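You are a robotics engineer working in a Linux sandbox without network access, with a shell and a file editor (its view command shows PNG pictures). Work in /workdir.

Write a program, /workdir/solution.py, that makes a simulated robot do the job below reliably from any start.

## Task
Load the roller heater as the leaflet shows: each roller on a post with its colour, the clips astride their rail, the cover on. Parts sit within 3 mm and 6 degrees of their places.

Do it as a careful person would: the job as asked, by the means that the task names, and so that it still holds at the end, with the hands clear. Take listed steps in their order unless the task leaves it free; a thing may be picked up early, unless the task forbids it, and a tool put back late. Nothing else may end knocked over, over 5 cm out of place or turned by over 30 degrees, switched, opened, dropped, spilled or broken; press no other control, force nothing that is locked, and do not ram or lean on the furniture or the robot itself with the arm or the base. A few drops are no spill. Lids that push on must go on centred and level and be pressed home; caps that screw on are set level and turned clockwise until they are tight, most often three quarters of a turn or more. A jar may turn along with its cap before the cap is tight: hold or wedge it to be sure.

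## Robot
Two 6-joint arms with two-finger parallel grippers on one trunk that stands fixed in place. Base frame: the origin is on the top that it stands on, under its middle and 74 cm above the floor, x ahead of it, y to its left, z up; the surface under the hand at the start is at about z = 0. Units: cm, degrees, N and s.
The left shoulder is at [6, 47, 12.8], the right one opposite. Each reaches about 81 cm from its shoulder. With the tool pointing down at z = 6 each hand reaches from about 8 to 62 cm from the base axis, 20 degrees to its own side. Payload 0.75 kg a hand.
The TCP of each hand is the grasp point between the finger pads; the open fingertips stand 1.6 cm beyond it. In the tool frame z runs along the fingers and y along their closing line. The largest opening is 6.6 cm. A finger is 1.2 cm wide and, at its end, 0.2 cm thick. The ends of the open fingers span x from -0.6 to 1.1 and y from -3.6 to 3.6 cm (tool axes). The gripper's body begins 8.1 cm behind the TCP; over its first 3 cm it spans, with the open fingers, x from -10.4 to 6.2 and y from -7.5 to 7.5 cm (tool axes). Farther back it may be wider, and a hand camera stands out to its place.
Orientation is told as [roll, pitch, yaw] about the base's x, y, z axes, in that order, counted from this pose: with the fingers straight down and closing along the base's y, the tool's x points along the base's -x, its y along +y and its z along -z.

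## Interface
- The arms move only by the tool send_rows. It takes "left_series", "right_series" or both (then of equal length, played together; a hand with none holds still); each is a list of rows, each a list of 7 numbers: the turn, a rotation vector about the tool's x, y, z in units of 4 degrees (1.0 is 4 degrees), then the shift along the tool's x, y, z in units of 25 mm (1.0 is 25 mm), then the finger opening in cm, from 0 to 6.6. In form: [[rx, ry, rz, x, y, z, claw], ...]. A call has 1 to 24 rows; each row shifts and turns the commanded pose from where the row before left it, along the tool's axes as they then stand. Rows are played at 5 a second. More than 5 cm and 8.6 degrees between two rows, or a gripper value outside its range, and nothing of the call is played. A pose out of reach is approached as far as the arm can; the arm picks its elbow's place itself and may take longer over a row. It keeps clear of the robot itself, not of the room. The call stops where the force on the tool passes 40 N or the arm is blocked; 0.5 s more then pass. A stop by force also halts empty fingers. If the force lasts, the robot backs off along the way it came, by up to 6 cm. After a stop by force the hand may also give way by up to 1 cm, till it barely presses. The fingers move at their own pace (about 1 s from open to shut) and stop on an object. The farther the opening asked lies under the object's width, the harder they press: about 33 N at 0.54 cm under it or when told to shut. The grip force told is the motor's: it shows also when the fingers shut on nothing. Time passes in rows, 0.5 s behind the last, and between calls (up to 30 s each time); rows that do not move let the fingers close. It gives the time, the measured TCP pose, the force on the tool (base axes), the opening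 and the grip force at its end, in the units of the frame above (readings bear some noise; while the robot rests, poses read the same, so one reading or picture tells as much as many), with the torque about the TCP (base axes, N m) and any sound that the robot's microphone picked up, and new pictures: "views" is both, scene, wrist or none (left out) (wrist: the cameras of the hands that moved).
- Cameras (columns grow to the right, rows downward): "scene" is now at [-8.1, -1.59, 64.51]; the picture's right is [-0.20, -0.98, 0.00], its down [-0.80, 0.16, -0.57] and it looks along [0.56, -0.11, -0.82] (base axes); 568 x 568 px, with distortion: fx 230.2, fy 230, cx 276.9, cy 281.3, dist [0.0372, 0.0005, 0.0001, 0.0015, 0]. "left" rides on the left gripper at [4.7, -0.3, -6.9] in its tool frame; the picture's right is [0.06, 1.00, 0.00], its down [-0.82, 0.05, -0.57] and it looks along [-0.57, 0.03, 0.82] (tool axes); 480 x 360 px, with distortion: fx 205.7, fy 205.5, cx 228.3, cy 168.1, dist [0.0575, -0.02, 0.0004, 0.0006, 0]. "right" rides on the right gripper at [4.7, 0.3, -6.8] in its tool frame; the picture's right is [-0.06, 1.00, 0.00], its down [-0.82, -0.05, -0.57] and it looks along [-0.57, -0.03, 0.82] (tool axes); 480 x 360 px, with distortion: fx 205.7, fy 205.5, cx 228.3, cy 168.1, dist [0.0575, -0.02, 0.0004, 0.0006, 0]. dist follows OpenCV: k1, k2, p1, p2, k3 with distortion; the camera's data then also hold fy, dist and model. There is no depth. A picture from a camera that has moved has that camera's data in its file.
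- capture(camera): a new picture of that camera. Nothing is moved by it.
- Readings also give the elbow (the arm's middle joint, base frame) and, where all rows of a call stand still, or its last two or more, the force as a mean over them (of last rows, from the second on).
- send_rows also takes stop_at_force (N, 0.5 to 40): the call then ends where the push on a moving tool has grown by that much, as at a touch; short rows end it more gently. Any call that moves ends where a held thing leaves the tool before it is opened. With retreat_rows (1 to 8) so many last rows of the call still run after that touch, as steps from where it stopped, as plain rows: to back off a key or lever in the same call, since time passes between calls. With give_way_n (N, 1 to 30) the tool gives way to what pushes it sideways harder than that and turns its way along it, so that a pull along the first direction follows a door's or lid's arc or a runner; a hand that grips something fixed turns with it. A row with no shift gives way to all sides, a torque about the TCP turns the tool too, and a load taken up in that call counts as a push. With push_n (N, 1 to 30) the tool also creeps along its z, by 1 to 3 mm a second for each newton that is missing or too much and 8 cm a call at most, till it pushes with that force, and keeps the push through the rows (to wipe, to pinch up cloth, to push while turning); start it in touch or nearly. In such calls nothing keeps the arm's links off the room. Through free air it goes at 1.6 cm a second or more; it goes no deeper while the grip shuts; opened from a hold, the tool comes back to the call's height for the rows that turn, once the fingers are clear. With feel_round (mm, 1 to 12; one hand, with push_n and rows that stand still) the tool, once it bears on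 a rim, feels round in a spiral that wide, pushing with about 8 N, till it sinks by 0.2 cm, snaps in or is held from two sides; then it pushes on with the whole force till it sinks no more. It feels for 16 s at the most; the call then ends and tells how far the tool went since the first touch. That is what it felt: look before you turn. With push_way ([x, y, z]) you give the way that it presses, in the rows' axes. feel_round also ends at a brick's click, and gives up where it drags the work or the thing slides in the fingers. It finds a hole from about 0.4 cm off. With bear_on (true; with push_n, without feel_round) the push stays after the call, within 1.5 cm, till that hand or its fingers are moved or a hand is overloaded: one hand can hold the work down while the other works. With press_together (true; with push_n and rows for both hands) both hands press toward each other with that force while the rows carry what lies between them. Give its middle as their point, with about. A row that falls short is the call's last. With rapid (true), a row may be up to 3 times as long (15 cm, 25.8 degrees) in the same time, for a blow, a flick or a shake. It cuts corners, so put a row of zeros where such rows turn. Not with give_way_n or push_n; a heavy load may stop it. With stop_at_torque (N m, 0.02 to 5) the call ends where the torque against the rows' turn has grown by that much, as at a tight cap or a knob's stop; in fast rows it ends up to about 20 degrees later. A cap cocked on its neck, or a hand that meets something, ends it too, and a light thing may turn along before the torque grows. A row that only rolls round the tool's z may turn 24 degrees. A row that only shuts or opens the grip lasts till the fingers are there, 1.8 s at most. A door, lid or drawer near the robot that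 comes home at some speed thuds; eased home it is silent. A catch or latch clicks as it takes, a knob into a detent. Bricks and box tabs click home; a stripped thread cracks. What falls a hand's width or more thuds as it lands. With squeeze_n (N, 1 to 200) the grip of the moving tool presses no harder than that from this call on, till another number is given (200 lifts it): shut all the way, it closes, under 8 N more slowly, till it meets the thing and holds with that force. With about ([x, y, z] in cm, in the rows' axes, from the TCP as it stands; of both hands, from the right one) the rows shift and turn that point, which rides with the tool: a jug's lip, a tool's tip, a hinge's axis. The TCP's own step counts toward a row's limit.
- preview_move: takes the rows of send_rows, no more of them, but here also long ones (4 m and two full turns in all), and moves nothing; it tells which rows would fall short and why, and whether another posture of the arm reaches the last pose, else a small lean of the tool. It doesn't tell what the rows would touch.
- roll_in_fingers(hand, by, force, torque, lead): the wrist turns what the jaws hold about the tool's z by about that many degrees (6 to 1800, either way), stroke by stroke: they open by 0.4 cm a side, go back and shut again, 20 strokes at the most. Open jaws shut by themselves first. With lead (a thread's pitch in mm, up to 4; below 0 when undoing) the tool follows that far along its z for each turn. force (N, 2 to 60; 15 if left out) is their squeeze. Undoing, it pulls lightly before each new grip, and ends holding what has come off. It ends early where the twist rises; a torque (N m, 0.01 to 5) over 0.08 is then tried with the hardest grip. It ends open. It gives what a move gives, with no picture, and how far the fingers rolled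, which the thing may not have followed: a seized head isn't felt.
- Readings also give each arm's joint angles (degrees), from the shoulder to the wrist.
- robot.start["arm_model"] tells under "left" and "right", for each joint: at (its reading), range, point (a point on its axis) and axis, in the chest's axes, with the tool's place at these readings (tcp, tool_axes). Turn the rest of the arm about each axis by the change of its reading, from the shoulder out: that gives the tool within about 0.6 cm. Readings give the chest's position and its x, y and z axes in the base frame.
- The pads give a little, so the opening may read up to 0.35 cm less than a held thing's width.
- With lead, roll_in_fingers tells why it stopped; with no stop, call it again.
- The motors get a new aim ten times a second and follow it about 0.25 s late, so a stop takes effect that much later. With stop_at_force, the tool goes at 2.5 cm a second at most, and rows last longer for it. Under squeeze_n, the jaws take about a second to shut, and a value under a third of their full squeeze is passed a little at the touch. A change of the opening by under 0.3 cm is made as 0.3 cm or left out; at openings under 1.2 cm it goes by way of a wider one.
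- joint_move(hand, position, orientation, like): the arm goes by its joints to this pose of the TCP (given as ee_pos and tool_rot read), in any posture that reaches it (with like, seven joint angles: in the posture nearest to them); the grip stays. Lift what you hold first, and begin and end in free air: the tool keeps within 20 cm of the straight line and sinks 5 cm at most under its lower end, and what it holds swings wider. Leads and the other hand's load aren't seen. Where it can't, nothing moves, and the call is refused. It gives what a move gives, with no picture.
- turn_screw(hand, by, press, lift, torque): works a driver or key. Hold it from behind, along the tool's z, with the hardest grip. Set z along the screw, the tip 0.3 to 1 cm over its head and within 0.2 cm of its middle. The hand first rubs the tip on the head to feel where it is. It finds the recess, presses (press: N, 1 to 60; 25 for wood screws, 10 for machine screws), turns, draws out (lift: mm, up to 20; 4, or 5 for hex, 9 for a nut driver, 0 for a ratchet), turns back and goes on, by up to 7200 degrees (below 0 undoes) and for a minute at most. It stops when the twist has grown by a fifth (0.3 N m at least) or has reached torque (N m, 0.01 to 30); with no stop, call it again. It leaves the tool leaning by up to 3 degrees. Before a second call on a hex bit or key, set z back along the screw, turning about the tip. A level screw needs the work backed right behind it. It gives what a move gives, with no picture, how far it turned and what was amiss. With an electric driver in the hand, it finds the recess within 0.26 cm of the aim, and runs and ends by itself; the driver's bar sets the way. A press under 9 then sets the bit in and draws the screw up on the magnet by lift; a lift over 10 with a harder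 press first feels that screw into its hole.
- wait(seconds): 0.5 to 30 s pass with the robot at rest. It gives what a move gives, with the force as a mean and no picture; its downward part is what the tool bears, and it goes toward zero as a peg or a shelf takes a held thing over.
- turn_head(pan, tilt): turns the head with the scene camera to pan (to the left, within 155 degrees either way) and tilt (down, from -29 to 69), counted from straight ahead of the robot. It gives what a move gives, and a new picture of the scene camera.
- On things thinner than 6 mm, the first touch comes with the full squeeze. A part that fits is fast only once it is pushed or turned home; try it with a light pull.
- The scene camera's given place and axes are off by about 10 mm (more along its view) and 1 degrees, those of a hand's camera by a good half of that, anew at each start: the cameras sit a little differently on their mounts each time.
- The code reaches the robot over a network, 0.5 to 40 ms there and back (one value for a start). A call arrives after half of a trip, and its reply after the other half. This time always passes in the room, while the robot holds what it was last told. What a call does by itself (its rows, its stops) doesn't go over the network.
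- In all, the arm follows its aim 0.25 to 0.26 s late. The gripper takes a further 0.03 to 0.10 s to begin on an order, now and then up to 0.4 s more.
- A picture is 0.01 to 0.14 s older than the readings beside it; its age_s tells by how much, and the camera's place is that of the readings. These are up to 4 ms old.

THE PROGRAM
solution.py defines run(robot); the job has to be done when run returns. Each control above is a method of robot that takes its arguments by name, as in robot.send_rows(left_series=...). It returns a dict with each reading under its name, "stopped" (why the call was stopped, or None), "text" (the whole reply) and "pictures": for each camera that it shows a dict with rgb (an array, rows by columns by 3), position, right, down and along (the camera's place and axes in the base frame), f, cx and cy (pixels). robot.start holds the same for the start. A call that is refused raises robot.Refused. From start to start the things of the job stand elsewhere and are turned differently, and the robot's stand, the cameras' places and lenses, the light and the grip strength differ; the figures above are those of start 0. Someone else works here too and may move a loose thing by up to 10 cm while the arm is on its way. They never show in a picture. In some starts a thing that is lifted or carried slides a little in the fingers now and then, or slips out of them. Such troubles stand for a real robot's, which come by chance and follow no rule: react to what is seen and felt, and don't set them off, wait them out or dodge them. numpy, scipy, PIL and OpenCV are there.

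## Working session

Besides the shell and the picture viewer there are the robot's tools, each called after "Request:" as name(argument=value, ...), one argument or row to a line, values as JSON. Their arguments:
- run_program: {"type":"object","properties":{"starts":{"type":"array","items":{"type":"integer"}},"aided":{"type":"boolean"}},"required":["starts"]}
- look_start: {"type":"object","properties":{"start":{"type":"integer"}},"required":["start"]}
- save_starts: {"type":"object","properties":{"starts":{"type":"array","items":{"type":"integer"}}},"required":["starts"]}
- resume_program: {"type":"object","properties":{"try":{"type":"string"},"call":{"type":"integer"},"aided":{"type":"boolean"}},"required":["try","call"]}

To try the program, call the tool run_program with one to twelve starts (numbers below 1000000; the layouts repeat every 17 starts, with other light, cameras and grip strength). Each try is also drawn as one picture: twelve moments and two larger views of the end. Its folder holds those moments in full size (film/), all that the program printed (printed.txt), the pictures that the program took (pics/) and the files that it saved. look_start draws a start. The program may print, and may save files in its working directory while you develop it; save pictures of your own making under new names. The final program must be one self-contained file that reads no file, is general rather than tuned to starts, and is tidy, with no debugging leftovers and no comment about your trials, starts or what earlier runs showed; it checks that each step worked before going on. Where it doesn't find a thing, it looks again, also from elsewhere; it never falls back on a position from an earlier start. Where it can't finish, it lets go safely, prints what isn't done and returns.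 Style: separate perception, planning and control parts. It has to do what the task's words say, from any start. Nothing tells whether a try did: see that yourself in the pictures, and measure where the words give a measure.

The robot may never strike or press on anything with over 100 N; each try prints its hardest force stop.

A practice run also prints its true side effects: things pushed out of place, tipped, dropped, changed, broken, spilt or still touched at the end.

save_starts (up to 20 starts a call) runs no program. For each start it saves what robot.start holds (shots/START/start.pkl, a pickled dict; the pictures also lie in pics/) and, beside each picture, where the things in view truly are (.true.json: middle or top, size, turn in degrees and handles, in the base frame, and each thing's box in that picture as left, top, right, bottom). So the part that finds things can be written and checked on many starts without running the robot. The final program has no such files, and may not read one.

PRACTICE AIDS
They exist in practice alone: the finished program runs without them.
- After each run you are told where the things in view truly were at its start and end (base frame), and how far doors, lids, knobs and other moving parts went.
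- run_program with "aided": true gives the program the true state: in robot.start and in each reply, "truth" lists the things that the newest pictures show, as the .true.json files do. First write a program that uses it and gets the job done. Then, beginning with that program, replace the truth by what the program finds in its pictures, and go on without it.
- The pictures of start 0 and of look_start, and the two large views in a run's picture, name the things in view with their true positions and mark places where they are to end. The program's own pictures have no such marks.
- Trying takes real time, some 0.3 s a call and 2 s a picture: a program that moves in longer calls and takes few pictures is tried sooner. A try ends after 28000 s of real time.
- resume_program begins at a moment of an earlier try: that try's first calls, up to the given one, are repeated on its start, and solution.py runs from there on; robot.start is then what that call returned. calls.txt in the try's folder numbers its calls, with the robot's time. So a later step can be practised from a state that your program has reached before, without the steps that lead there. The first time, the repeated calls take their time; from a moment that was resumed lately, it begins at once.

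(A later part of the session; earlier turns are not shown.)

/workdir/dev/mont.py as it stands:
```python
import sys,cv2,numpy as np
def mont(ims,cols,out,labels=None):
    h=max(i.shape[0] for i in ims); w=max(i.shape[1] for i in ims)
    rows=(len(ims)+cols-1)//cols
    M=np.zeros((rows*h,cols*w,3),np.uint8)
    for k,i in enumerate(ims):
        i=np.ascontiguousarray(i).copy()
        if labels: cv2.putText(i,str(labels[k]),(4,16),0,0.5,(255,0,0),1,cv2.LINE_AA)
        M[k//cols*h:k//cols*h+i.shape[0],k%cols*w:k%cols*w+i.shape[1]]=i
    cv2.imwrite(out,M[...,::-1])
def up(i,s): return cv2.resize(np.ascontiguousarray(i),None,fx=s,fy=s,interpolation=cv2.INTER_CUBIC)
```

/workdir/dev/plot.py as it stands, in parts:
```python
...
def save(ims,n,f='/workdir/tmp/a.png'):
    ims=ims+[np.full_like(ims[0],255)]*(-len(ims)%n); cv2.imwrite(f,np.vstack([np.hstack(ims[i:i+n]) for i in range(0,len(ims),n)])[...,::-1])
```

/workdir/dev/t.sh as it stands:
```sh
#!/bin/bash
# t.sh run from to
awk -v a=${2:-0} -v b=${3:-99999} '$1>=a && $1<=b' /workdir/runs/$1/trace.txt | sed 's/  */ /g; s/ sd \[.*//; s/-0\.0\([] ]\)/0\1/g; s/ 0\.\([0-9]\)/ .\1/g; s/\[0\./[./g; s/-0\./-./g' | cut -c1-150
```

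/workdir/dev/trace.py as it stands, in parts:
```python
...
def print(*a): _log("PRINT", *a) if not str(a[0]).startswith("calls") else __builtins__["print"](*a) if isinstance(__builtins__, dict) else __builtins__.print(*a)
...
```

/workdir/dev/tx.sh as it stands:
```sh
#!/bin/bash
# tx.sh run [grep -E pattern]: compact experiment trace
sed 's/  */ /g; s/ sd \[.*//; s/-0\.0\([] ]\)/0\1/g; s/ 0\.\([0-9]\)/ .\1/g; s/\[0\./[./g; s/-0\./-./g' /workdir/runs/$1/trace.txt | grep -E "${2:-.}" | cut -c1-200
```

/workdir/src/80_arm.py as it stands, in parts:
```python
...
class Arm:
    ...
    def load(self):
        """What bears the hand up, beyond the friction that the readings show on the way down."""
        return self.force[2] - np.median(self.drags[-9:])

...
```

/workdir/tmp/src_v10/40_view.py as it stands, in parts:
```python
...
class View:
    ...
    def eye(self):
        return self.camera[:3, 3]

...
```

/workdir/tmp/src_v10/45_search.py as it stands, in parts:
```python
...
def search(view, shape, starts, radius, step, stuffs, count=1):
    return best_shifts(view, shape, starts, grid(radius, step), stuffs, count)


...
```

```bash
cd /workdir && cat > tmp/reg.py <<'EOF'
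import glob,re,sys,numpy as np
from scipy.spatial.transform import Rotation as Rot
N=r'(-?[\d.]+)'
V=r'\[%s %s %s\]'%(N,N,N)
rows=[]
for f in sorted(sum((glob.glob('runs/%s*/trace.txt'%p) for p in sys.argv[1:]),[])):
    D=np.eye(4); pitch=0; side=0; hist=[]; again=False; top=None; fresh=False; w=0; tr=[]
    for l in open(f):
        if re.search(r'fingers 0.0 ->',l): D=np.eye(4); w=float(l.split()[-1]); tr=[]
        if re.search(r"PLAN .*'clip', '\[",l): again=False
        m=re.search(r"PLAN .*'clip', 'held'.*pitch (\d+)",l)
        if m: pitch=int(m[1])
        m=re.search(r'held clip .* d '+V+V,l)
        if m:
            v=np.array(m.groups(),float); T=np.eye(4); T[:3,:3]=Rot.from_rotvec(np.radians(v[:3])).as_matrix(); T[:3,3]=v[3:]; D=D@T; fresh=True; tr.append(D.copy())
        m=re.search(r'sidestep \[\S+ (\S+)',l)
        if m: side=float(m[1])
        m=re.search(r'pressed to .* max (\d+)',l)
        if m: hist.append(int(m[1]))
        m=re.search(r'SEEN (1[0-3]) '+V+V,l)
        if m and top is None: top=np.array(m.groups()[1:],float)
        m=re.search(r'^\s*(\d+)\s+SITS (1[0-3]) '+V+V,l)
        if m:
            v=np.array(m.groups()[2:],float)
            if fresh and len(hist)>2:
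                P=[np.linalg.inv(T)@[0,0,3.8,1] for T in tr[-2:]]; p=np.mean(P,0)
                th=np.mean([np.degrees(Rot.from_matrix(T[:3,:3]).as_rotvec()[0]) for T in tr[-2:]])
                rows.append((int(f.split('start')[1].split('/')[0]),int(m[1]),again,pitch,side,p[1],p[2],th,w,hist[-3],v[0],v[4],v[5]))
            again=True; top=None; fresh=False
rows=np.array(rows,float); np.save('tmp/reg.npy',rows)
print('start call again pitch side ypinch zpinch th w F tilt y z')
for r in rows[np.lexsort((rows[:,5],rows[:,2]))]: print('%d %4d %d p%-2d %5.2f | yp%5.2f zp%5.2f th%5.1f w%.2f F%2d | t%5.1f y%5.2f z%5.2f'%tuple(r))
EOF
python3 tmp/reg.py 043
```

```text
numpy/_core/fromnumeric.py:3860: RuntimeWarning: Mean of empty slice.
  return _methods._mean(a, axis=axis, dtype=dtype,
numpy/_core/_methods.py:144: RuntimeWarning: invalid value encountered in scalar divide
  ret = ret.dtype.type(ret / rcount)
Traceback (most recent call last):
  File "/workdir/tmp/reg.py", line 28, in <module>
    rows.append((int(f.split('start')[1].split('/')[0]),int(m[1]),again,pitch,side,p[1],p[2],th,w,hist[-3],v[0],v[4],v[5]))
                                                                                   ~^^^
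IndexError: invalid index to scalar variable.
```

```bash
cd /workdir && sed -i 's/if fresh and len(hist)>2:/if fresh and len(hist)>2 and tr:/' tmp/reg.py && python3 tmp/reg.py 043
```

```text
start call again pitch side ypinch zpinch th w F tilt y z
127 1119 0 p0   0.00 | yp-0.06 zp 3.65 th  0.0 w1.58 F10 | t -1.5 y 0.05 z-0.06
124  794 0 p0   0.00 | yp-0.04 zp 3.80 th -0.1 w1.60 F16 | t -5.1 y-0.12 z 0.45
124  504 0 p16  0.00 | yp 0.00 zp 3.70 th  0.2 w1.63 F 7 | t -1.5 y-0.04 z-0.05
127  478 0 p24  0.00 | yp 0.00 zp 3.65 th  0.3 w1.72 F 9 | t  0.5 y-0.08 z-0.03
127 1343 0 p8   0.00 | yp 0.01 zp 3.76 th  0.5 w1.60 F16 | t -0.6 y 0.01 z-0.04
125  823 0 p0   0.00 | yp 0.02 zp 3.59 th -0.0 w1.64 F16 | t -1.6 y 0.01 z-0.02
121  534 0 p0   0.00 | yp 0.03 zp 3.69 th -0.8 w1.70 F13 | t  0.1 y 0.05 z 0.03
125  686 0 p0   0.00 | yp 0.03 zp 3.68 th  0.4 w1.58 F10 | t -1.9 y 0.09 z 0.00
121 1173 0 p8   0.00 | yp 0.03 zp 3.61 th  0.5 w1.74 F13 | t -1.3 y 0.05 z-0.04
121  708 0 p8   0.00 | yp 0.06 zp 3.61 th  0.7 w1.66 F 9 | t  0.7 y 0.03 z-0.10
125  470 0 p0   0.00 | yp 0.09 zp 3.73 th -0.4 w1.55 F 8 | t -0.0 y 0.02 z-0.04
127  701 0 p16  0.00 | yp 0.10 zp 3.65 th  0.6 w1.65 F 8 | t -1.5 y 0.11 z-0.11
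124 1069 0 p16  0.00 | yp 0.12 zp 3.65 th  1.7 w1.63 F 9 | t -5.6 y-0.17 z 0.55
121  966 0 p8   0.00 | yp 0.16 zp 3.61 th  0.5 w1.70 F 9 | t -1.2 y 0.11 z-0.03
125  578 0 p8   0.00 | yp 0.16 zp 3.59 th  0.4 w1.64 F 6 | t -1.2 y 0.12 z-0.05
124  671 0 p8   0.00 | yp 0.18 zp 3.63 th  1.3 w1.60 F15 | t -3.2 y-0.02 z-0.06
124  874 1 p0  -0.30 | yp-0.36 zp 3.72 th -4.3 w1.60 F17 | t -4.1 y 0.23 z 0.84
124  617 1 p16 -0.08 | yp-0.22 zp 3.67 th -3.4 w1.63 F 8 | t -2.0 y 0.02 z-0.03
127 1290 1 p0  -0.11 | yp-0.16 zp 3.68 th -1.4 w1.55 F10 | t  1.5 y 0.08 z-0.01
127 1463 1 p8   0.08 | yp-0.08 zp 3.73 th -2.5 w1.64 F17 | t -3.4 y 0.05 z 0.06
121  647 1 p0   0.02 | yp-0.05 zp 3.76 th -2.4 w1.55 F13 | t -0.8 y 0.05 z 0.00
124 1349 1 p16 -0.13 | yp-0.05 zp 3.67 th -3.3 w1.71 F 7 | t -8.9 y 0.07 z 0.19
127  645 1 p24  0.15 | yp-0.04 zp 3.78 th -5.3 w1.74 F 7 | t -2.3 y 0.06 z 0.00
125  527 1 p0   0.02 | yp-0.03 zp 3.72 th -0.0 w1.58 F 7 | t  0.7 y 0.04 z-0.03
127 1051 1 p16 -0.08 | yp-0.03 zp 3.73 th -2.6 w1.68 F10 | t -4.4 y 0.05 z 0.21
127 1404 1 p8  -0.01 | yp-0.02 zp 3.89 th -2.1 w1.68 F16 | t -5.3 y-0.20 z 0.52
121 1368 1 p8  -0.04 | yp-0.02 zp 3.69 th -2.6 w1.66 F11 | t -6.3 y 0.05 z 0.08
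121 1118 1 p8   0.06 | yp-0.01 zp 3.66 th -2.4 w1.66 F 9 | t -3.1 y 0.02 z-0.00
121  586 1 p0   0.04 | yp-0.01 zp 3.79 th -1.1 w1.59 F13 | t -1.9 y-0.03 z 0.49
121  919 1 p8  -0.01 | yp-0.00 zp 3.67 th -1.5 w1.63 F 8 | t -3.1 y 0.12 z-0.00
121  814 1 p8  -0.04 | yp 0.00 zp 3.65 th -3.9 w1.66 F 8 | t -5.7 y 0.08 z 0.03
124  729 1 p8  -0.02 | yp 0.00 zp 3.73 th -0.9 w1.63 F14 | t -3.2 y-0.02 z-0.01
127  541 1 p24  0.06 | yp 0.01 zp 4.05 th -1.8 w1.75 F 9 | t -6.2 y-0.19 z 0.55
125  951 1 p0   0.00 | yp 0.01 zp 3.64 th -1.8 w1.61 F16 | t -1.7 y 0.06 z 0.01
121  866 1 p8  -0.02 | yp 0.01 zp 3.86 th -1.7 w1.66 F 9 | t -4.8 y 0.03 z 0.03
124 1405 1 p16 -0.12 | yp 0.02 zp 3.57 th -3.0 w1.71 F10 | t -7.8 y 0.03 z 0.15
127  981 1 p16 -0.10 | yp 0.03 zp 3.74 th -2.7 w1.68 F 9 | t -6.9 y-0.12 z 0.38
124 1464 1 p16 -0.12 | yp 0.04 zp 3.69 th -3.2 w1.67 F12 | t -8.1 y-0.02 z 0.14
127  594 1 p24  0.14 | yp 0.04 zp 3.72 th -4.5 w1.71 F 9 | t -5.4 y-0.03 z 0.09
124 1230 1 p16 -0.12 | yp 0.05 zp 3.62 th -1.6 w1.71 F12 | t -7.2 y-0.03 z 0.12
121 1420 1 p8  -0.03 | yp 0.05 zp 3.66 th -0.6 w1.66 F13 | t -2.7 y 0.07 z-0.01
121 1069 1 p8   0.06 | yp 0.08 zp 3.67 th -6.0 w1.66 F 7 | t -6.1 y 0.02 z 0.08
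121 1269 1 p8  -0.05 | yp 0.08 zp 3.66 th -3.0 w1.63 F10 | t -7.5 y 0.04 z 0.14
125  742 1 p0   0.07 | yp 0.13 zp 3.75 th -1.8 w1.61 F10 | t -3.7 y-0.03 z 0.08
124 1179 1 p16 -0.12 | yp 0.13 zp 3.59 th -1.3 w1.75 F12 | t -9.6 y 0.01 z 0.19
127  816 1 p16 -0.09 | yp 0.14 zp 3.72 th -2.0 w1.74 F 9 | t -5.0 y-0.01 z 0.37
127  926 1 p16 -0.10 | yp 0.16 zp 3.60 th -2.6 w1.69 F 9 | t -5.6 y 0.02 z 0.01
127  866 1 p16 -0.09 | yp 0.17 zp 3.54 th -1.9 w1.69 F 5 | t -7.4 y 0.06 z 0.08
121 1217 1 p8   0.03 | yp 0.17 zp 3.80 th -0.2 w1.66 F11 | t -7.9 y-0.21 z 0.51
121 1321 1 p8  -0.04 | yp 0.19 zp 3.71 th -2.5 w1.66 F10 | t -9.4 y-0.00 z 0.15
124 1290 1 p16 -0.13 | yp 0.21 zp 3.64 th -1.4 w1.71 F16 | t-10.3 y-0.04 z 0.20
121  767 1 p8   0.02 | yp 0.23 zp 3.83 th -1.9 w1.70 F 9 | t -8.5 y-0.16 z 0.46
125  633 1 p8   0.09 | yp 0.24 zp 3.75 th -1.7 w1.64 F 8 | t -4.2 y 0.01 z 0.04
121 1018 1 p8   0.08 | yp 0.28 zp 3.71 th -2.4 w1.66 F 9 | t -8.8 y-0.06 z 0.35
124 1124 1 p16 -0.12 | yp 0.30 zp 3.63 th -2.5 w1.71 F13 | t-10.8 y-0.00 z 0.20
127  757 1 p16 -0.08 | yp 0.38 zp 3.56 th -2.2 w1.68 F10 | t -6.4 y 0.02 z 0.02
```

```bash
cd /workdir && cat > tmp/reg2.py <<'EOF'
import numpy as np
r=np.load('tmp/reg.npy'); r=r[r[:,12]<0.7]
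names='start call again pitch side yp zp th w F tilt y z'.split(); c={n:r[:,i] for i,n in enumerate(names)}
c['yy']=c['y']-c['side']*0
for out in ('tilt','y','z'):
  for fs in (['yp','th'],['yp','th','pitch'],['yp','th','pitch','again'],['yp','th','pitch','zp','F','again']):
    A=np.c_[np.ones(len(r)),np.array([c[f]-(3.7 if f=='zp' else 0) for f in fs]).T]; x,*_=np.linalg.lstsq(A,c[out],rcond=None)
    e=c[out]-A@x; sd=np.sqrt(np.diag(np.linalg.inv(A.T@A))*e.var())
    print(out,' '.join('%s %.3f(%.3f)'%t for t in zip(['1']+fs,x,sd)),'res %.2f of %.2f'%(e.std(),c[out].std()))
EOF
python3 tmp/reg2.py
```

```text
tilt 1 -1.801(0.461) yp -15.504(2.747) th 1.003(0.189) res 2.25 of 3.18
tilt 1 -1.166(0.544) yp -14.401(2.706) th 0.870(0.193) pitch -0.091(0.045) res 2.17 of 3.18
tilt 1 -0.167(0.616) yp -13.263(2.556) th 0.299(0.269) pitch -0.099(0.042) again -2.629(0.921) res 2.03 of 3.18
tilt 1 2.373(1.256) yp -13.926(2.521) th 0.424(0.263) pitch -0.123(0.041) zp -0.796(3.176) F -0.221(0.095) again -2.284(0.910) res 1.93 of 3.18
y 1 0.005(0.016) yp -0.114(0.095) th -0.003(0.007) res 0.08 of 0.08
y 1 0.024(0.019) yp -0.081(0.094) th -0.007(0.007) pitch -0.003(0.002) res 0.08 of 0.08
y 1 0.046(0.022) yp -0.056(0.093) th -0.019(0.010) pitch -0.003(0.002) again -0.056(0.033) res 0.07 of 0.08
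y 1 0.100(0.035) yp -0.181(0.071) th -0.011(0.007) pitch -0.004(0.001) zp -0.561(0.089) F -0.006(0.003) again -0.010(0.026) res 0.05 of 0.08
z 1 0.071(0.037) yp 0.311(0.219) th -0.015(0.015) res 0.18 of 0.18
z 1 0.052(0.045) yp 0.276(0.223) th -0.011(0.016) pitch 0.003(0.004) res 0.18 of 0.18
z 1 -0.023(0.051) yp 0.191(0.213) th 0.032(0.022) pitch 0.003(0.004) again 0.197(0.077) res 0.17 of 0.18
z 1 -0.097(0.089) yp 0.439(0.179) th 0.017(0.019) pitch 0.005(0.003) zp 1.149(0.225) F 0.009(0.007) again 0.108(0.064) res 0.14 of 0.18
```

```bash
cd /workdir && ls -d runs/03[0-9]* runs/04* | tr '\n' ' '; echo; grep -h -B3 -m2 'SITS 1[0-3]' runs/042_start119/trace.txt | cut -c1-170; grep -c SITS runs/03[0-9]*/trace.txt | tr '\n' ' ' | sed 's/runs.//g; s/.trace.txt//g'
```

```text
runs/030_start61 runs/031_start61 runs/032_start61 runs/033_start68 runs/033_start76 runs/033_start77 runs/033_start78 runs/033_start81 runs/033_start82 runs/034_start78 runs/035_start78 runs/036_start78 runs/037_start78 runs/038_start101 runs/038_start88 runs/038_start89 runs/038_start94 runs/038_start95 runs/038_start98 runs/039_start102 runs/039_start103 runs/039_start104 runs/039_start107 runs/039_start108 runs/039_start109 runs/040_start110 runs/040_start112 runs/040_start113 runs/040_start114 runs/040_start116 runs/040_start117 runs/041_start110 runs/042_start119 runs/042_start120 runs/042_start121 runs/042_start122 runs/042_start123 runs/042_start124 runs/042_start125 runs/042_start126 runs/042_start127 runs/043_start121 runs/043_start124 runs/043_start125 runs/043_start127 
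 559   CHECK_SEATED
 560     fit heater 120/134 s0.00 at [23.68 -9.83 -0.01] yaw 86.3 tilt 0.2 d [0.0 0.2 0.2][-0.05 -0.07 -0.01] sd [0.02 0.04 0.05]
 560     fit clip 111/123 s0.93 at [28.81 0.25 5.03] yaw -94.2 tilt 1.9 d [1.2 -1.3 -0.4][0.02 -0.04 0.08] sd [0.02 0.03 0.09]
 560   SITS 10 [1.2 -1.3 -0.4][0.02 -0.04 0.08]
--
 609   CHECK_SEATED
 610     fit heater 112/121 s0.00 at [23.69 -9.83 -0.04] yaw 85.9 tilt 0.1 d [0.1 0.1 0.2][-0.03 -0.02 -0.04] sd [0.02 0.04 0.05]
 610     fit clip 72/89 s0.87 at [25.88 0.44 5.27] yaw -93.7 tilt 1.7 d [0.3 -1.6 0.4][0.01 -0.06 0.33] sd [0.02 0.04 0.11]
 610   SITS 11 [0.3 -1.6 0.4][0.01 -0.06 0.33]
030_start61:0 031_start61:0 032_start61:4 033_start68:18 033_start76:15 033_start77:15 033_start78:13 033_start81:19 033_start82:15 036_start78:3 037_start78:3 038_start101:15 038_start88:19 038_start89:15 038_start94:17 038_start95:15 038_start98:15 039_start102:15 039_start103:18 039_start104:15 039_start107:15 039_start108:19 039_start109:15 
```

```bash
cd /workdir && cat > tmp/reg3.py <<'EOF'
import glob,re,sys,numpy as np
from scipy.spatial.transform import Rotation as Rot
N=r'(-?[\d.]+)'
V=r'\[%s %s %s\]'%(N,N,N)
rows=[]
for f in sorted(sum((glob.glob('runs/%s*/trace.txt'%p) for p in sys.argv[1:]),[])):
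    D=np.eye(4); pitch=0; hist=[]; again=False; fresh=False; tr=[]; left=[]; hand=0; slot=0; miss=None; lastgo=None; inpress=False
    for l in open(f):
        if re.search(r'fingers 0.0 ->',l): D=np.eye(4); w=float(l.split()[-1]); tr=[]
        if re.search(r"PLAN .*'clip', '\[",l): again=False
        m=re.search(r"PLAN \('(\w+)', 'clip', 'held'.*pitch (\d+)', 'slot', (\w+)",l)
        if m: pitch=int(m[2]); hand=m[1]=='left'; slot=m[3]
        m=re.search(r'held clip .* d '+V+V,l)
        if m:
            v=np.array(m.groups(),float); T=np.eye(4); T[:3,:3]=Rot.from_rotvec(np.radians(v[:3])).as_matrix(); T[:3,3]=v[3:]; D=D@T; fresh=True; tr.append(D.copy())
        m=re.search(r'pressed to .*left (\S+) .* max (\d+)',l)
        if m: hist.append(int(m[2])); left.append(float(m[1]))
        m=re.search(r'^\s*(\d+)\s+SITS (1[0-3]) '+V+V,l)
        if m:
            v=np.array(m.groups()[2:],float)
            if fresh and len(hist)>2 and tr and not again:
                P=[np.linalg.inv(T)@[0,0,3.8,1] for T in tr[-2:]]; p=np.mean(P,0)
                th=np.mean([np.degrees(Rot.from_matrix(T[:3,:3]).as_rotvec()[0]) for T in tr[-2:]])
                rows.append((int(f.split('start')[1].split('/')[0]),int(m[1]),hand,pitch,int(m[2]),p[1],p[2],th,w,hist[-3],hist[-2],left[-1]-.8,v[0],v[4],v[5]))
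            again=True; fresh=False
rows=np.array(rows,float); np.save('tmp/reg3.npy',rows)
print(len(rows),'start call left pitch slot ypinch zpinch th w F tilt y z')
for r in rows[np.argsort(-rows[:,11])]:
    if r[11]>0.17: print('%d %4d %d p%-2d s%d | yp%5.2f zp%5.2f th%5.1f w%.2f F%2d/%2d felt%5.2f | t%5.1f y%5.2f z%5.2f'%tuple(r))
ok=rows[rows[:,11]<=0.17]; print(len(ok),'mean',ok.mean(0).round(2)[2:],'\nsd',ok.std(0).round(2)[2:])
EOF
python3 tmp/reg3.py 033 038 039 040 042 043
```

```text
145 start call left pitch slot ypinch zpinch th w F tilt y z
81  604 1 p8  s10 | yp-0.00 zp 3.65 th  0.5 w1.58 F15/27 felt 0.69 | t -0.5 y 0.02 z 0.85
94  762 0 p24 s11 | yp-0.00 zp 3.73 th  0.4 w1.67 F13/27 felt 0.62 | t  2.3 y-0.04 z 0.81
108  461 0 p0  s10 | yp 0.05 zp 3.73 th -0.1 w1.58 F12/27 felt 0.62 | t -3.3 y-0.13 z 0.85
120  494 0 p8  s10 | yp 0.07 zp 3.76 th -0.0 w1.60 F10/27 felt 0.58 | t -1.9 y-0.11 z 0.63
120  598 0 p16 s11 | yp 0.12 zp 3.70 th -0.2 w1.64 F20/27 felt 0.57 | t -2.3 y-0.24 z 0.89
103  473 0 p8  s10 | yp 0.02 zp 3.87 th  5.6 w1.72 F20/25 felt 0.55 | t -2.9 y-0.10 z 0.75
124  794 0 p0  s12 | yp-0.04 zp 3.80 th -0.1 w1.60 F16/27 felt 0.54 | t -5.1 y-0.12 z 0.45
110  510 0 p24 s13 | yp 0.04 zp 3.65 th  1.2 w1.69 F11/26 felt 0.53 | t -0.7 y-0.12 z 0.64
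127  645 0 p16 s10 | yp 0.12 zp 3.70 th  0.5 w1.62 F13/26 felt 0.52 | t -1.8 y-0.21 z 0.81
88  670 0 p16 s13 | yp 0.12 zp 3.67 th  1.4 w1.64 F13/27 felt 0.51 | t -2.3 y-0.19 z 0.81
124  537 0 p16 s10 | yp-0.05 zp 3.81 th -0.0 w1.67 F 4/26 felt 0.49 | t -2.9 y-0.07 z 0.55
124 1069 0 p16 s13 | yp 0.12 zp 3.65 th  1.7 w1.63 F 9/27 felt 0.44 | t -5.6 y-0.17 z 0.55
124  742 0 p24 s13 | yp 0.11 zp 3.65 th  2.4 w1.67 F12/27 felt 0.42 | t -2.5 y-0.19 z 0.81
77  692 0 p16 s10 | yp 0.22 zp 3.61 th  1.5 w1.65 F13/13 felt 0.25 | t -2.3 y-0.03 z 0.18
121  472 0 p0  s10 | yp 0.04 zp 3.69 th -0.2 w1.70 F13/13 felt 0.20 | t  2.1 y-0.00 z 0.57
130 mean [ 3.000e-02  7.380e+00  1.155e+01  3.000e-02  3.670e+00  5.400e-01
  1.620e+00  1.128e+01  1.252e+01 -1.000e-02 -5.300e-01 -3.000e-02
  1.900e-01] 
sd [0.17 6.99 1.09 0.07 0.05 0.88 0.06 3.6  3.57 0.06 1.35 0.08 0.18]
```

```bash
cd /workdir && dev/t.sh 043_start124 794 830 | cut -c1-125; dev/tx.sh 043_start124 'SETB|STOP' | cut -c1-130
```

```text
 794 fit heater 64/64 s0.00 at [29.86 -.30 .00] yaw 141.2 tilt .1 d [0 -.1 -.3][.03 .09 .00]
 794 fit clip 119/138 s0.89 at [20.79 4.94 5.51] yaw -38.7 tilt 4.9 d [-4.9 .1 .1][.04 -.10 .49]
 794 SEEN 12 [-4.9 .1 .1][.04 -.10 .49] eye [.7 .2 .7]
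 794 SITS 12 [-5.1 0 .5][-.01 -.12 .45] n 2 felt .54
 794 FORCED
 795 go r [20.96 5.29 14.89] miss [-.8 .1 .0] [-.05 -.18 -.15] b0.0 F [-5 -19 -5] w 2.36
 796 go r [20.99 5.22 12.09] miss [-.3 .2 .2] [-.09 -.11 -.03] b0.0 F [9 23 4] w 2.36
 797 go r [20.92 5.14 10.96] miss [-.4 .3 .2] [-.01 -.03 -.16] b0 F [7 20 2] w 2.36
 798 go r [20.81 5.00 10.17] miss [.0 -.1 -.2] [.10 .11 .09] b0.1 F [2 5 5] w 2.36
 799 go r [20.89 5.12 9.35] miss [.0 -.1 -.1] [.02 -.01 .12] b0.4 F [-1 -3 2] w 2.36
 800 fingers .0 -> 1.63
 801 go r [20.89 5.10 5.68] miss [.4 -.1 0] [-.03 -.01 .77] b0.3 F [-6 -21 -6] w 1.63
 802 go r [20.85 4.93 5.83] miss [.4 .2 .1] [.02 .16 .81] b0.3 P0.0 F [-8 -20 -12] w 1.63
 803 go r [20.96 5.19 6.00] miss [.1 .0 .2] [-.09 -.10 .84] b0.3 P0.0 F [-8 -22 -12] w 1.63
 804 go r [20.81 4.99 6.15] miss [-.2 -.2 -.1] [.06 .10 .90] b0.3 P0.0 F [-7 -20 -13] w 1.63
 805 go r [20.86 5.20 6.29] miss [-.1 0 .0] [.01 -.11 .95] b0.3 P0.0 F [-7 -22 -11] w 1.63
 806 go r [20.78 5.07 6.47] miss [.0 0 -.3] [.08 .03 .97] b0.3 P0.0 F [-9 -20 -12] w 1.63
 807 go r [20.72 4.91 6.59] miss [0 -.4 -.1] [.15 .19 1.06] b0.3 P0.0 F [-9 -22 -12] w 1.63
 808 go r [20.87 5.05 6.95] miss [.2 .1 -.2] [-.01 .04 .89] b0.3 P0.0 F [-9 -23 -13] w 1.63
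 809 go r [20.95 5.19 7.06] miss [-.1 0 .1] [-.08 -.09 .98] b0.3 P0.0 F [-8 -21 -13] w 1.63
 810 go r [20.97 4.99 7.36] miss [.2 .4 0] [-.10 .10 .88] b0.3 P0.0 F [-8 -22 -13] w 1.63
 811 go r [21.04 5.03 7.31] miss [.1 .0 .3] [-.17 .06 1.13] b0.3 P0.0 F [-7 -22 -14] w 1.63
 812 STOPPED stopped in row 9 (right hand): the force on the tool passed its limit at 40 N (the readings are from after the s
 812 SETBACK the right arm stopped short: stopped in row 9 (right hand): the force on the tool passed its limit at 40 N (the 
 812 PRINT the right arm stopped short: stopped in row 9 (right hand): the force on the tool passed its limit at 40 N (the re
 812 RECOVER
 813 fingers .0 -> 1.63
 814 fingers 2.33 -> 2.36
 815 go r [21.04 5.50 16.14] miss [-1.9 .3 .0] [-.32 -.37 -1.64] b0.0 F [-6 -20 -8] w 2.36
 816 CHECK_SEATED
 817 fit heater 145/167 s0.00 at [29.93 .03 -.02] yaw 140.9 tilt .2 d [-.2 0 -.5][.18 -.21 -.02]
 817 fit clip 91/106 s0.94 at [20.60 4.98 6.09] yaw -37.4 tilt 8.7 d [-8.7 -1.9 1.6][.03 -.53 1.10]
 817 SEEN 12 [-8.7 -1.9 1.6][.03 -.53 1.10] eye [.0 -.2 1.0]
 818 go r [31.94 6.25 15.86] miss [-.3 .5 .3] [-.18 -.16 -.36] b0.0 F [13 20 5] w 6.57
 819 fit heater 63/65 s0.00 at [29.77 -.07 .03] yaw 140.8 tilt .3 d [-.1 -.2 -.6][.25 -.03 .03]
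 819 fit clip 125/140 s0.90 at [20.39 4.94 6.19] yaw -38.7 tilt 8.9 d [-9.0 1.1 .6][-.06 -.53 1.12]
 819 SEEN 12 [-9.0 1.1 .6][-.06 -.53 1.12] eye [.7 .2 .7]
 819 SITS 12 [-9.2 -.7 1.6][-.01 -.54 1.11] n 2 felt None
 820 go r [20.80 5.07 15.88] miss [-.6 .1 0] [-.10 -.16 -.49] b0.0 F [-6 -22 -8] w 2.43
 821 go r [20.75 4.92 13.14] miss [-.1 .1 .2] [-.05 -.02 -.28] b0.0 F [8 23 4] w 2.43
 822 go r [20.69 4.97 11.73] miss [-.4 .3 .0] [.01 -.07 -.11] b0 F [8 22 3] w 2.43
 823 go r [20.67 5.04 11.14] miss [-.3 .2 0] [.04 -.13 -.15] b-.1 F [2 3 4] w 2.43
 824 go r [20.66 5.02 10.37] miss [-.2 .1 0] [.04 -.12 .07] b0 F [1 4 4] w 2.43
 825 go r [20.72 4.92 9.90] miss [0 -.1 -.1] [-.01 -.02 -.02] b0 F [2 7 5] w 2.43
 826 fingers .0 -> 1.6
 827 go r [20.55 5.04 6.41] miss [.3 .1 .1] [.01 -.02 .57] b-.2 F [-8 -21 -11] w 1.6
 828 go r [20.42 4.90 6.59] miss [.0 0 -.2] [.14 .12 .59] b-.2 P0.0 F [-8 -23 -10] w 1.6
 829 go r [20.56 5.07 6.78] miss [.4 -.2 -.2] [.01 -.05 .60] b-.2 P0.0 F [-9 -22 -12] w 1.6
 830 go r [20.58 5.01 6.94] miss [-.1 .1 -.1] [-.01 .01 .64] b-.2 P0.0 F [-8 -20 -13] w 1.6
 52 SETBACK a large purple roller is not where it was
 308 SETBACK the medium pink roller has shifted in the hand
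 556 STOPPED stopped (right hand): the force on the tool passed its limit at 40 N (the readings are from after the stop); the comm
 556 SETBACK the right arm stopped short: stopped (right hand): the force on the tool passed its limit at 40 N (the readings are f
 738 SETBACK a clip has moved
 812 STOPPED stopped in row 9 (right hand): the force on the tool passed its limit at 40 N (the readings are from after the stop);
 812 SETBACK the right arm stopped short: stopped in row 9 (right hand): the force on the tool passed its limit at 40 N (the readi
 887 STOPPED stopped in row 9 (right hand): the force on the tool passed its limit at 40 N (the readings are from after the stop);
 887 SETBACK the right arm stopped short: stopped in row 9 (right hand): the force on the tool passed its limit at 40 N (the readi
 909 STOPPED stopped in row 21 (right hand): the force on the tool passed its limit at 40 N (the readings are from after the stop)
 909 SETBACK the right arm stopped short: stopped in row 21 (right hand): the force on the tool passed its limit at 40 N (the read
 936 STOPPED stopped in row 5 (right hand): the force on the tool passed its limit at 40 N (the readings are from after the stop);
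 936 SETBACK the right arm stopped short: stopped in row 5 (right hand): the force on the tool passed its limit at 40 N (the readi
 963 SETBACK the clip has shifted in the hand
 968 SETBACK the clip has shifted in the hand
1007 STOPPED stopped (right hand): the force on the tool passed its limit at 40 N (the readings are from after the stop); the comm
1007 SETBACK the right arm stopped short: stopped (right hand): the force on the tool passed its limit at 40 N (the readings are f
```

```bash
cd /workdir && dev/t.sh 043_start127 1284 1345 | grep -v ' go ' | cut -c1-135; dev/tx.sh 043_start127 'SETB|FORCED' | cut -c1-100 | tail -12; cat runs/043_start127/printed.txt | cut -c1-600 | tail -20
```

```text
1284 pressed to 17 N, left .91 miss [-.03 .02] push 18 max 18
1286 fingers 2.25 -> 2.25
1287 CHECK_SEATED
1288 fit heater 107/116 s0.00 at [31.08 -5.38 .02] yaw .4 tilt .0 d [.0 0 0][.02 -.03 .02]
1288 fit clip 100/120 s0.91 at [41.52 -6.85 5.36] yaw -179.0 tilt 3.0 d [3.0 .1 .6][-.03 .05 .34]
1288 SEEN 11 [3.0 .1 .6][-.03 .05 .34] eye [0 -.3 1.0]
1290 fit heater 53/56 s0.00 at [31.06 -5.40 .00] yaw .3 tilt .1 d [-.1 .0 -.1][-.01 -.05 .00]
1290 fit clip 130/142 s0.91 at [41.35 -6.90 5.06] yaw 179.6 tilt 2.1 d [1.7 -1.1 -.7][.12 .07 .06]
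1290 SEEN 11 [1.7 -1.1 -.7][.12 .07 .06] eye [.6 0 .8]
1290 SITS 11 [1.5 -.8 0][.03 .08 -.01] n 2 felt .11
1290 PLAN ('right', 'clip', '[31.6 -24.6 2.4]', 'grasp', 1, 'pitch 8', 'slot', 10, '[10.4 -4.5 5.0]', 'tilt 0', 'cost 3.4')
1290 PICK
1292 find clip 130/139 s0.91 at [31.78 -24.71 .22] yaw 66.5 tilt .1 d [0 -.1 1.8][.01 -.19 -.28]
1299 find clip 121/135 s0.93 at [31.73 -24.73 .48] yaw 65.5 tilt .2 d [-.1 -.1 -1.0][-.03 .04 .26]
1303 fingers .0 -> 1.6
1304 PLAN ('right', 'clip', 'held', 'grasp', 0, 'pitch 8', 'slot', 10, '[10.4 -4.5 5.0]', 'tilt 0', 'cost 2.5')
1304 SEAT
1306 held clip 46/55 s0.88 at [41.47 -9.48 13.88] yaw 1.4 tilt .8 d [.4 .5 .7][-.04 .02 .04]
1306 fit heater 170/177 s0.00 at [30.98 -5.36 .12] yaw .4 tilt .1 d [.0 .1 0][-.08 -.01 .12]
1306 AIM foot in seat [.05 .31 8.79] sidestep [.00 .00 .00]
1311 held clip 48/59 s0.92 at [41.53 -9.68 8.60] yaw .0 tilt 2.0 d [.2 .0 -.4][.02 -.00 .01]
1311 fit heater 105/111 s0.00 at [31.03 -5.36 .07] yaw .4 tilt .0 d [0 0 -.1][.05 .00 .07]
1311 AIM foot in seat [.08 .11 3.52] sidestep [.00 .00 .00]
1328 pressed to 26 N, left .10 miss [.02 -.00] push 16 max 16
1333 pressed to 26 N, left -.05 miss [.01 .08] push 14 max 16
1337 pressed to 22 N, left .79 miss [-.02 .09] push 22 max 22
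1339 fingers 2.3 -> 2.3
1340 CHECK_SEATED
1341 fit heater 153/160 s0.00 at [30.98 -5.35 .11] yaw .4 tilt .2 d [.1 .2 .0][-.04 .00 .11]
1341 fit clip 83/90 s0.91 at [41.43 -9.97 5.55] yaw .3 tilt 1.2 d [-1.3 -.1 -.1][.00 -.18 .47]
1341 SEEN 10 [-1.3 -.1 -.1][.00 -.18 .47] eye [0 -.3 .9]
1343 fit heater 40/42 s0.00 at [31.08 -5.35 -.01] yaw .3 tilt .0 d [.0 .0 -.1][.05 .01 -.01]
1343 fit clip 71/84 s0.79 at [41.31 -9.90 5.12] yaw .1 tilt .9 d [-.5 .6 -.2][-.19 -.10 .14]
1343 SEEN 10 [-.5 .6 -.2][-.19 -.10 .14] eye [-.6 -.4 .7]
1343 SITS 10 [-.6 .4 -.1][-.01 .01 -.04] n 2 felt -.01
1343 FORCED
 478 FORCED
 701 FORCED
 999 SETBACK the clip does not come off its rail
1060 SETBACK a clip has moved
1119 FORCED
1168 SETBACK the right arm stopped short: stopped (right hand): the force on the tool passed its lim
1226 SETBACK the right arm stopped short: stopped (right hand): the force on the tool passed its lim
1343 FORCED
calls 1494 | 999 SETBACK the clip does not come off its rail | 1060 SETBACK a clip has moved | 1168 SETBACK the right arm stopped short: stopped (right hand): the force on the tool pass | 1226 SETBACK the right arm stopped short: stopped (right hand): the force on the tool pass
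```

```bash
cd /workdir && cat dev/raw.py; dev/t.sh 043_start127 1344 1494 | grep -E 'SEEN|SITS|fingers|fit heater' | cut -c1-120; python3 dev/raw.py 043_start127 1 1290 1343 1404 1463
```

```text
"""raw.py run scale call...: the raw pictures of these calls, turned upright; optional crop via env CROP=x0,y0,x1,y1"""
import sys,os; sys.path.insert(0,'/workdir/dev')
import replay, numpy as np, cv2
from mont import mont
run=sys.argv[1]; s=float(sys.argv[2]); ks=list(map(int,sys.argv[3:])); st,C=replay.calls(run); ims=[]
for k in ks:
    for c,p in replay.withpics(run,k,C[k-1][2])['pictures'].items():
        im=p['rgb'] if c=='scene' else p['rgb'][::-1,::-1]
        if os.environ.get('CROP'): a=list(map(int,os.environ['CROP'].split(','))); im=im[a[1]:a[3],a[0]:a[2]]
        ims.append(cv2.resize((255*(im/255)**.8).astype(np.uint8),None,fx=s,fy=s,interpolation=cv2.INTER_CUBIC))
mont(ims,max(1,min(len(ims),1950//ims[0].shape[1])),'/workdir/tmp/a.png',ks)
1350 fingers .0 -> 1.68
1366 fit heater 168/175 s0.00 at [31.05 -5.42 .11] yaw .3 tilt .1 d [.1 .1 0][.03 -.06 .11]
1371 fit heater 105/113 s0.00 at [31.11 -5.42 .08] yaw .2 tilt .0 d [.0 .0 -.1][.05 -.01 .08]
1400 fingers 2.34 -> 2.34
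1402 fit heater 152/155 s0.00 at [31.04 -5.40 .09] yaw .2 tilt .2 d [.1 .1 .1][-.07 .03 .09]
1402 SEEN 10 [-2.6 .4 -.2][.00 -.24 .73] eye [0 -.3 .9]
1404 fit heater 40/42 s0.00 at [31.13 -5.36 -.01] yaw .2 tilt .1 d [.1 .0 .0][.02 .06 -.01]
1404 SEEN 10 [-5.3 -.7 .9][-.22 -.30 .77] eye [-.6 -.4 .7]
1404 SITS 10 [-5.3 -.5 .1][.01 -.20 .52] n 2 felt .52
1411 fingers .0 -> 1.64
1424 fit heater 167/176 s0.00 at [31.14 -5.23 .11] yaw 1.0 tilt .3 d [.3 .0 .8][.03 .20 .11]
1429 fit heater 98/103 s0.00 at [31.16 -5.20 .06] yaw .9 tilt .1 d [.0 .1 -.1][.02 .02 .06]
1459 fingers 2.34 -> 2.32
1461 fit heater 143/147 s0.00 at [31.14 -5.20 .09] yaw .9 tilt .2 d [.2 .1 .1][-.02 .01 .09]
1461 SEEN 10 [-4.4 .4 -.5][-.03 -.10 .40] eye [0 -.3 .9]
1463 fit heater 40/42 s0.00 at [31.20 -5.22 -.02] yaw .8 tilt .0 d [.0 .0 -.1][.04 -.02 -.02]
1463 SEEN 10 [-2.9 .7 -.1][-.20 -.03 .23] eye [-.6 -.4 .7]
1463 SITS 10 [-3.4 .6 -.5][-.04 .05 .06] n 2 felt .13
1475 fingers .0 -> 1.55
1478 fit heater 95/99 s0.00 at [31.16 -5.20 -.02] yaw .9 tilt .1 d [.1 .0 0][.00 .00 -.02]
1483 fit heater 52/57 s0.00 at [31.23 -5.25 .05] yaw .9 tilt .1 d [.1 0 .0][.07 -.05 .05]
1490 fingers 2.25 -> 2.25
1492 SEEN 14 [-.1 0 .1][.09 .07 -.14] eye [-.3 .0 1.0]
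1492 SITS 14 [-.1 0 .1][.09 .07 -.16] n 1 felt -.17
```

View /workdir/tmp/a.png

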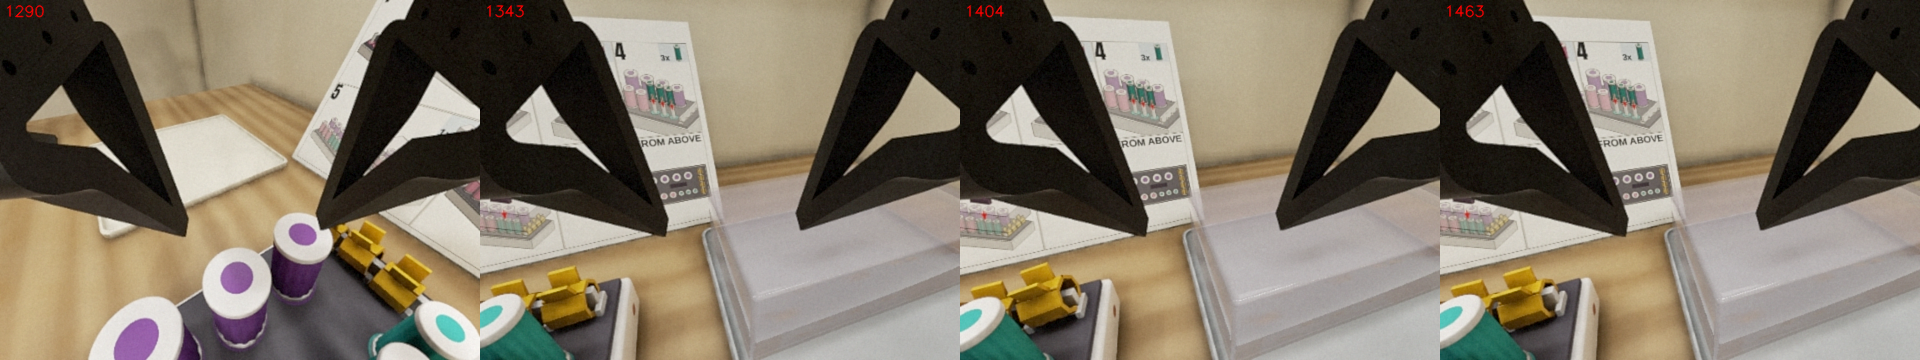

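```bash
cd /workdir && CROP=0,230,200,360 python3 dev/raw.py 043_start127 3 1343 1404 1463 && cp tmp/a.png tmp/b.png && CROP=300,190,480,340 python3 dev/raw.py 043_start127 3 1119 1175 1290 && python3 -c "
import cv2,numpy as np
a=cv2.imread('tmp/a.png');b=cv2.imread('tmp/b.png');w=max(a.shape[1],b.shape[1]);p=lambda i:np.pad(i,((0,0),(0,w-i.shape[1]),(0,0)))
cv2.imwrite('tmp/a.png',np.vstack([p(a),p(b)]))"; ls runs/043_start127/film | tail -4
```

```text
08_984s.png
09_1211s.png
10_1586s.png
11_1874s.png
```

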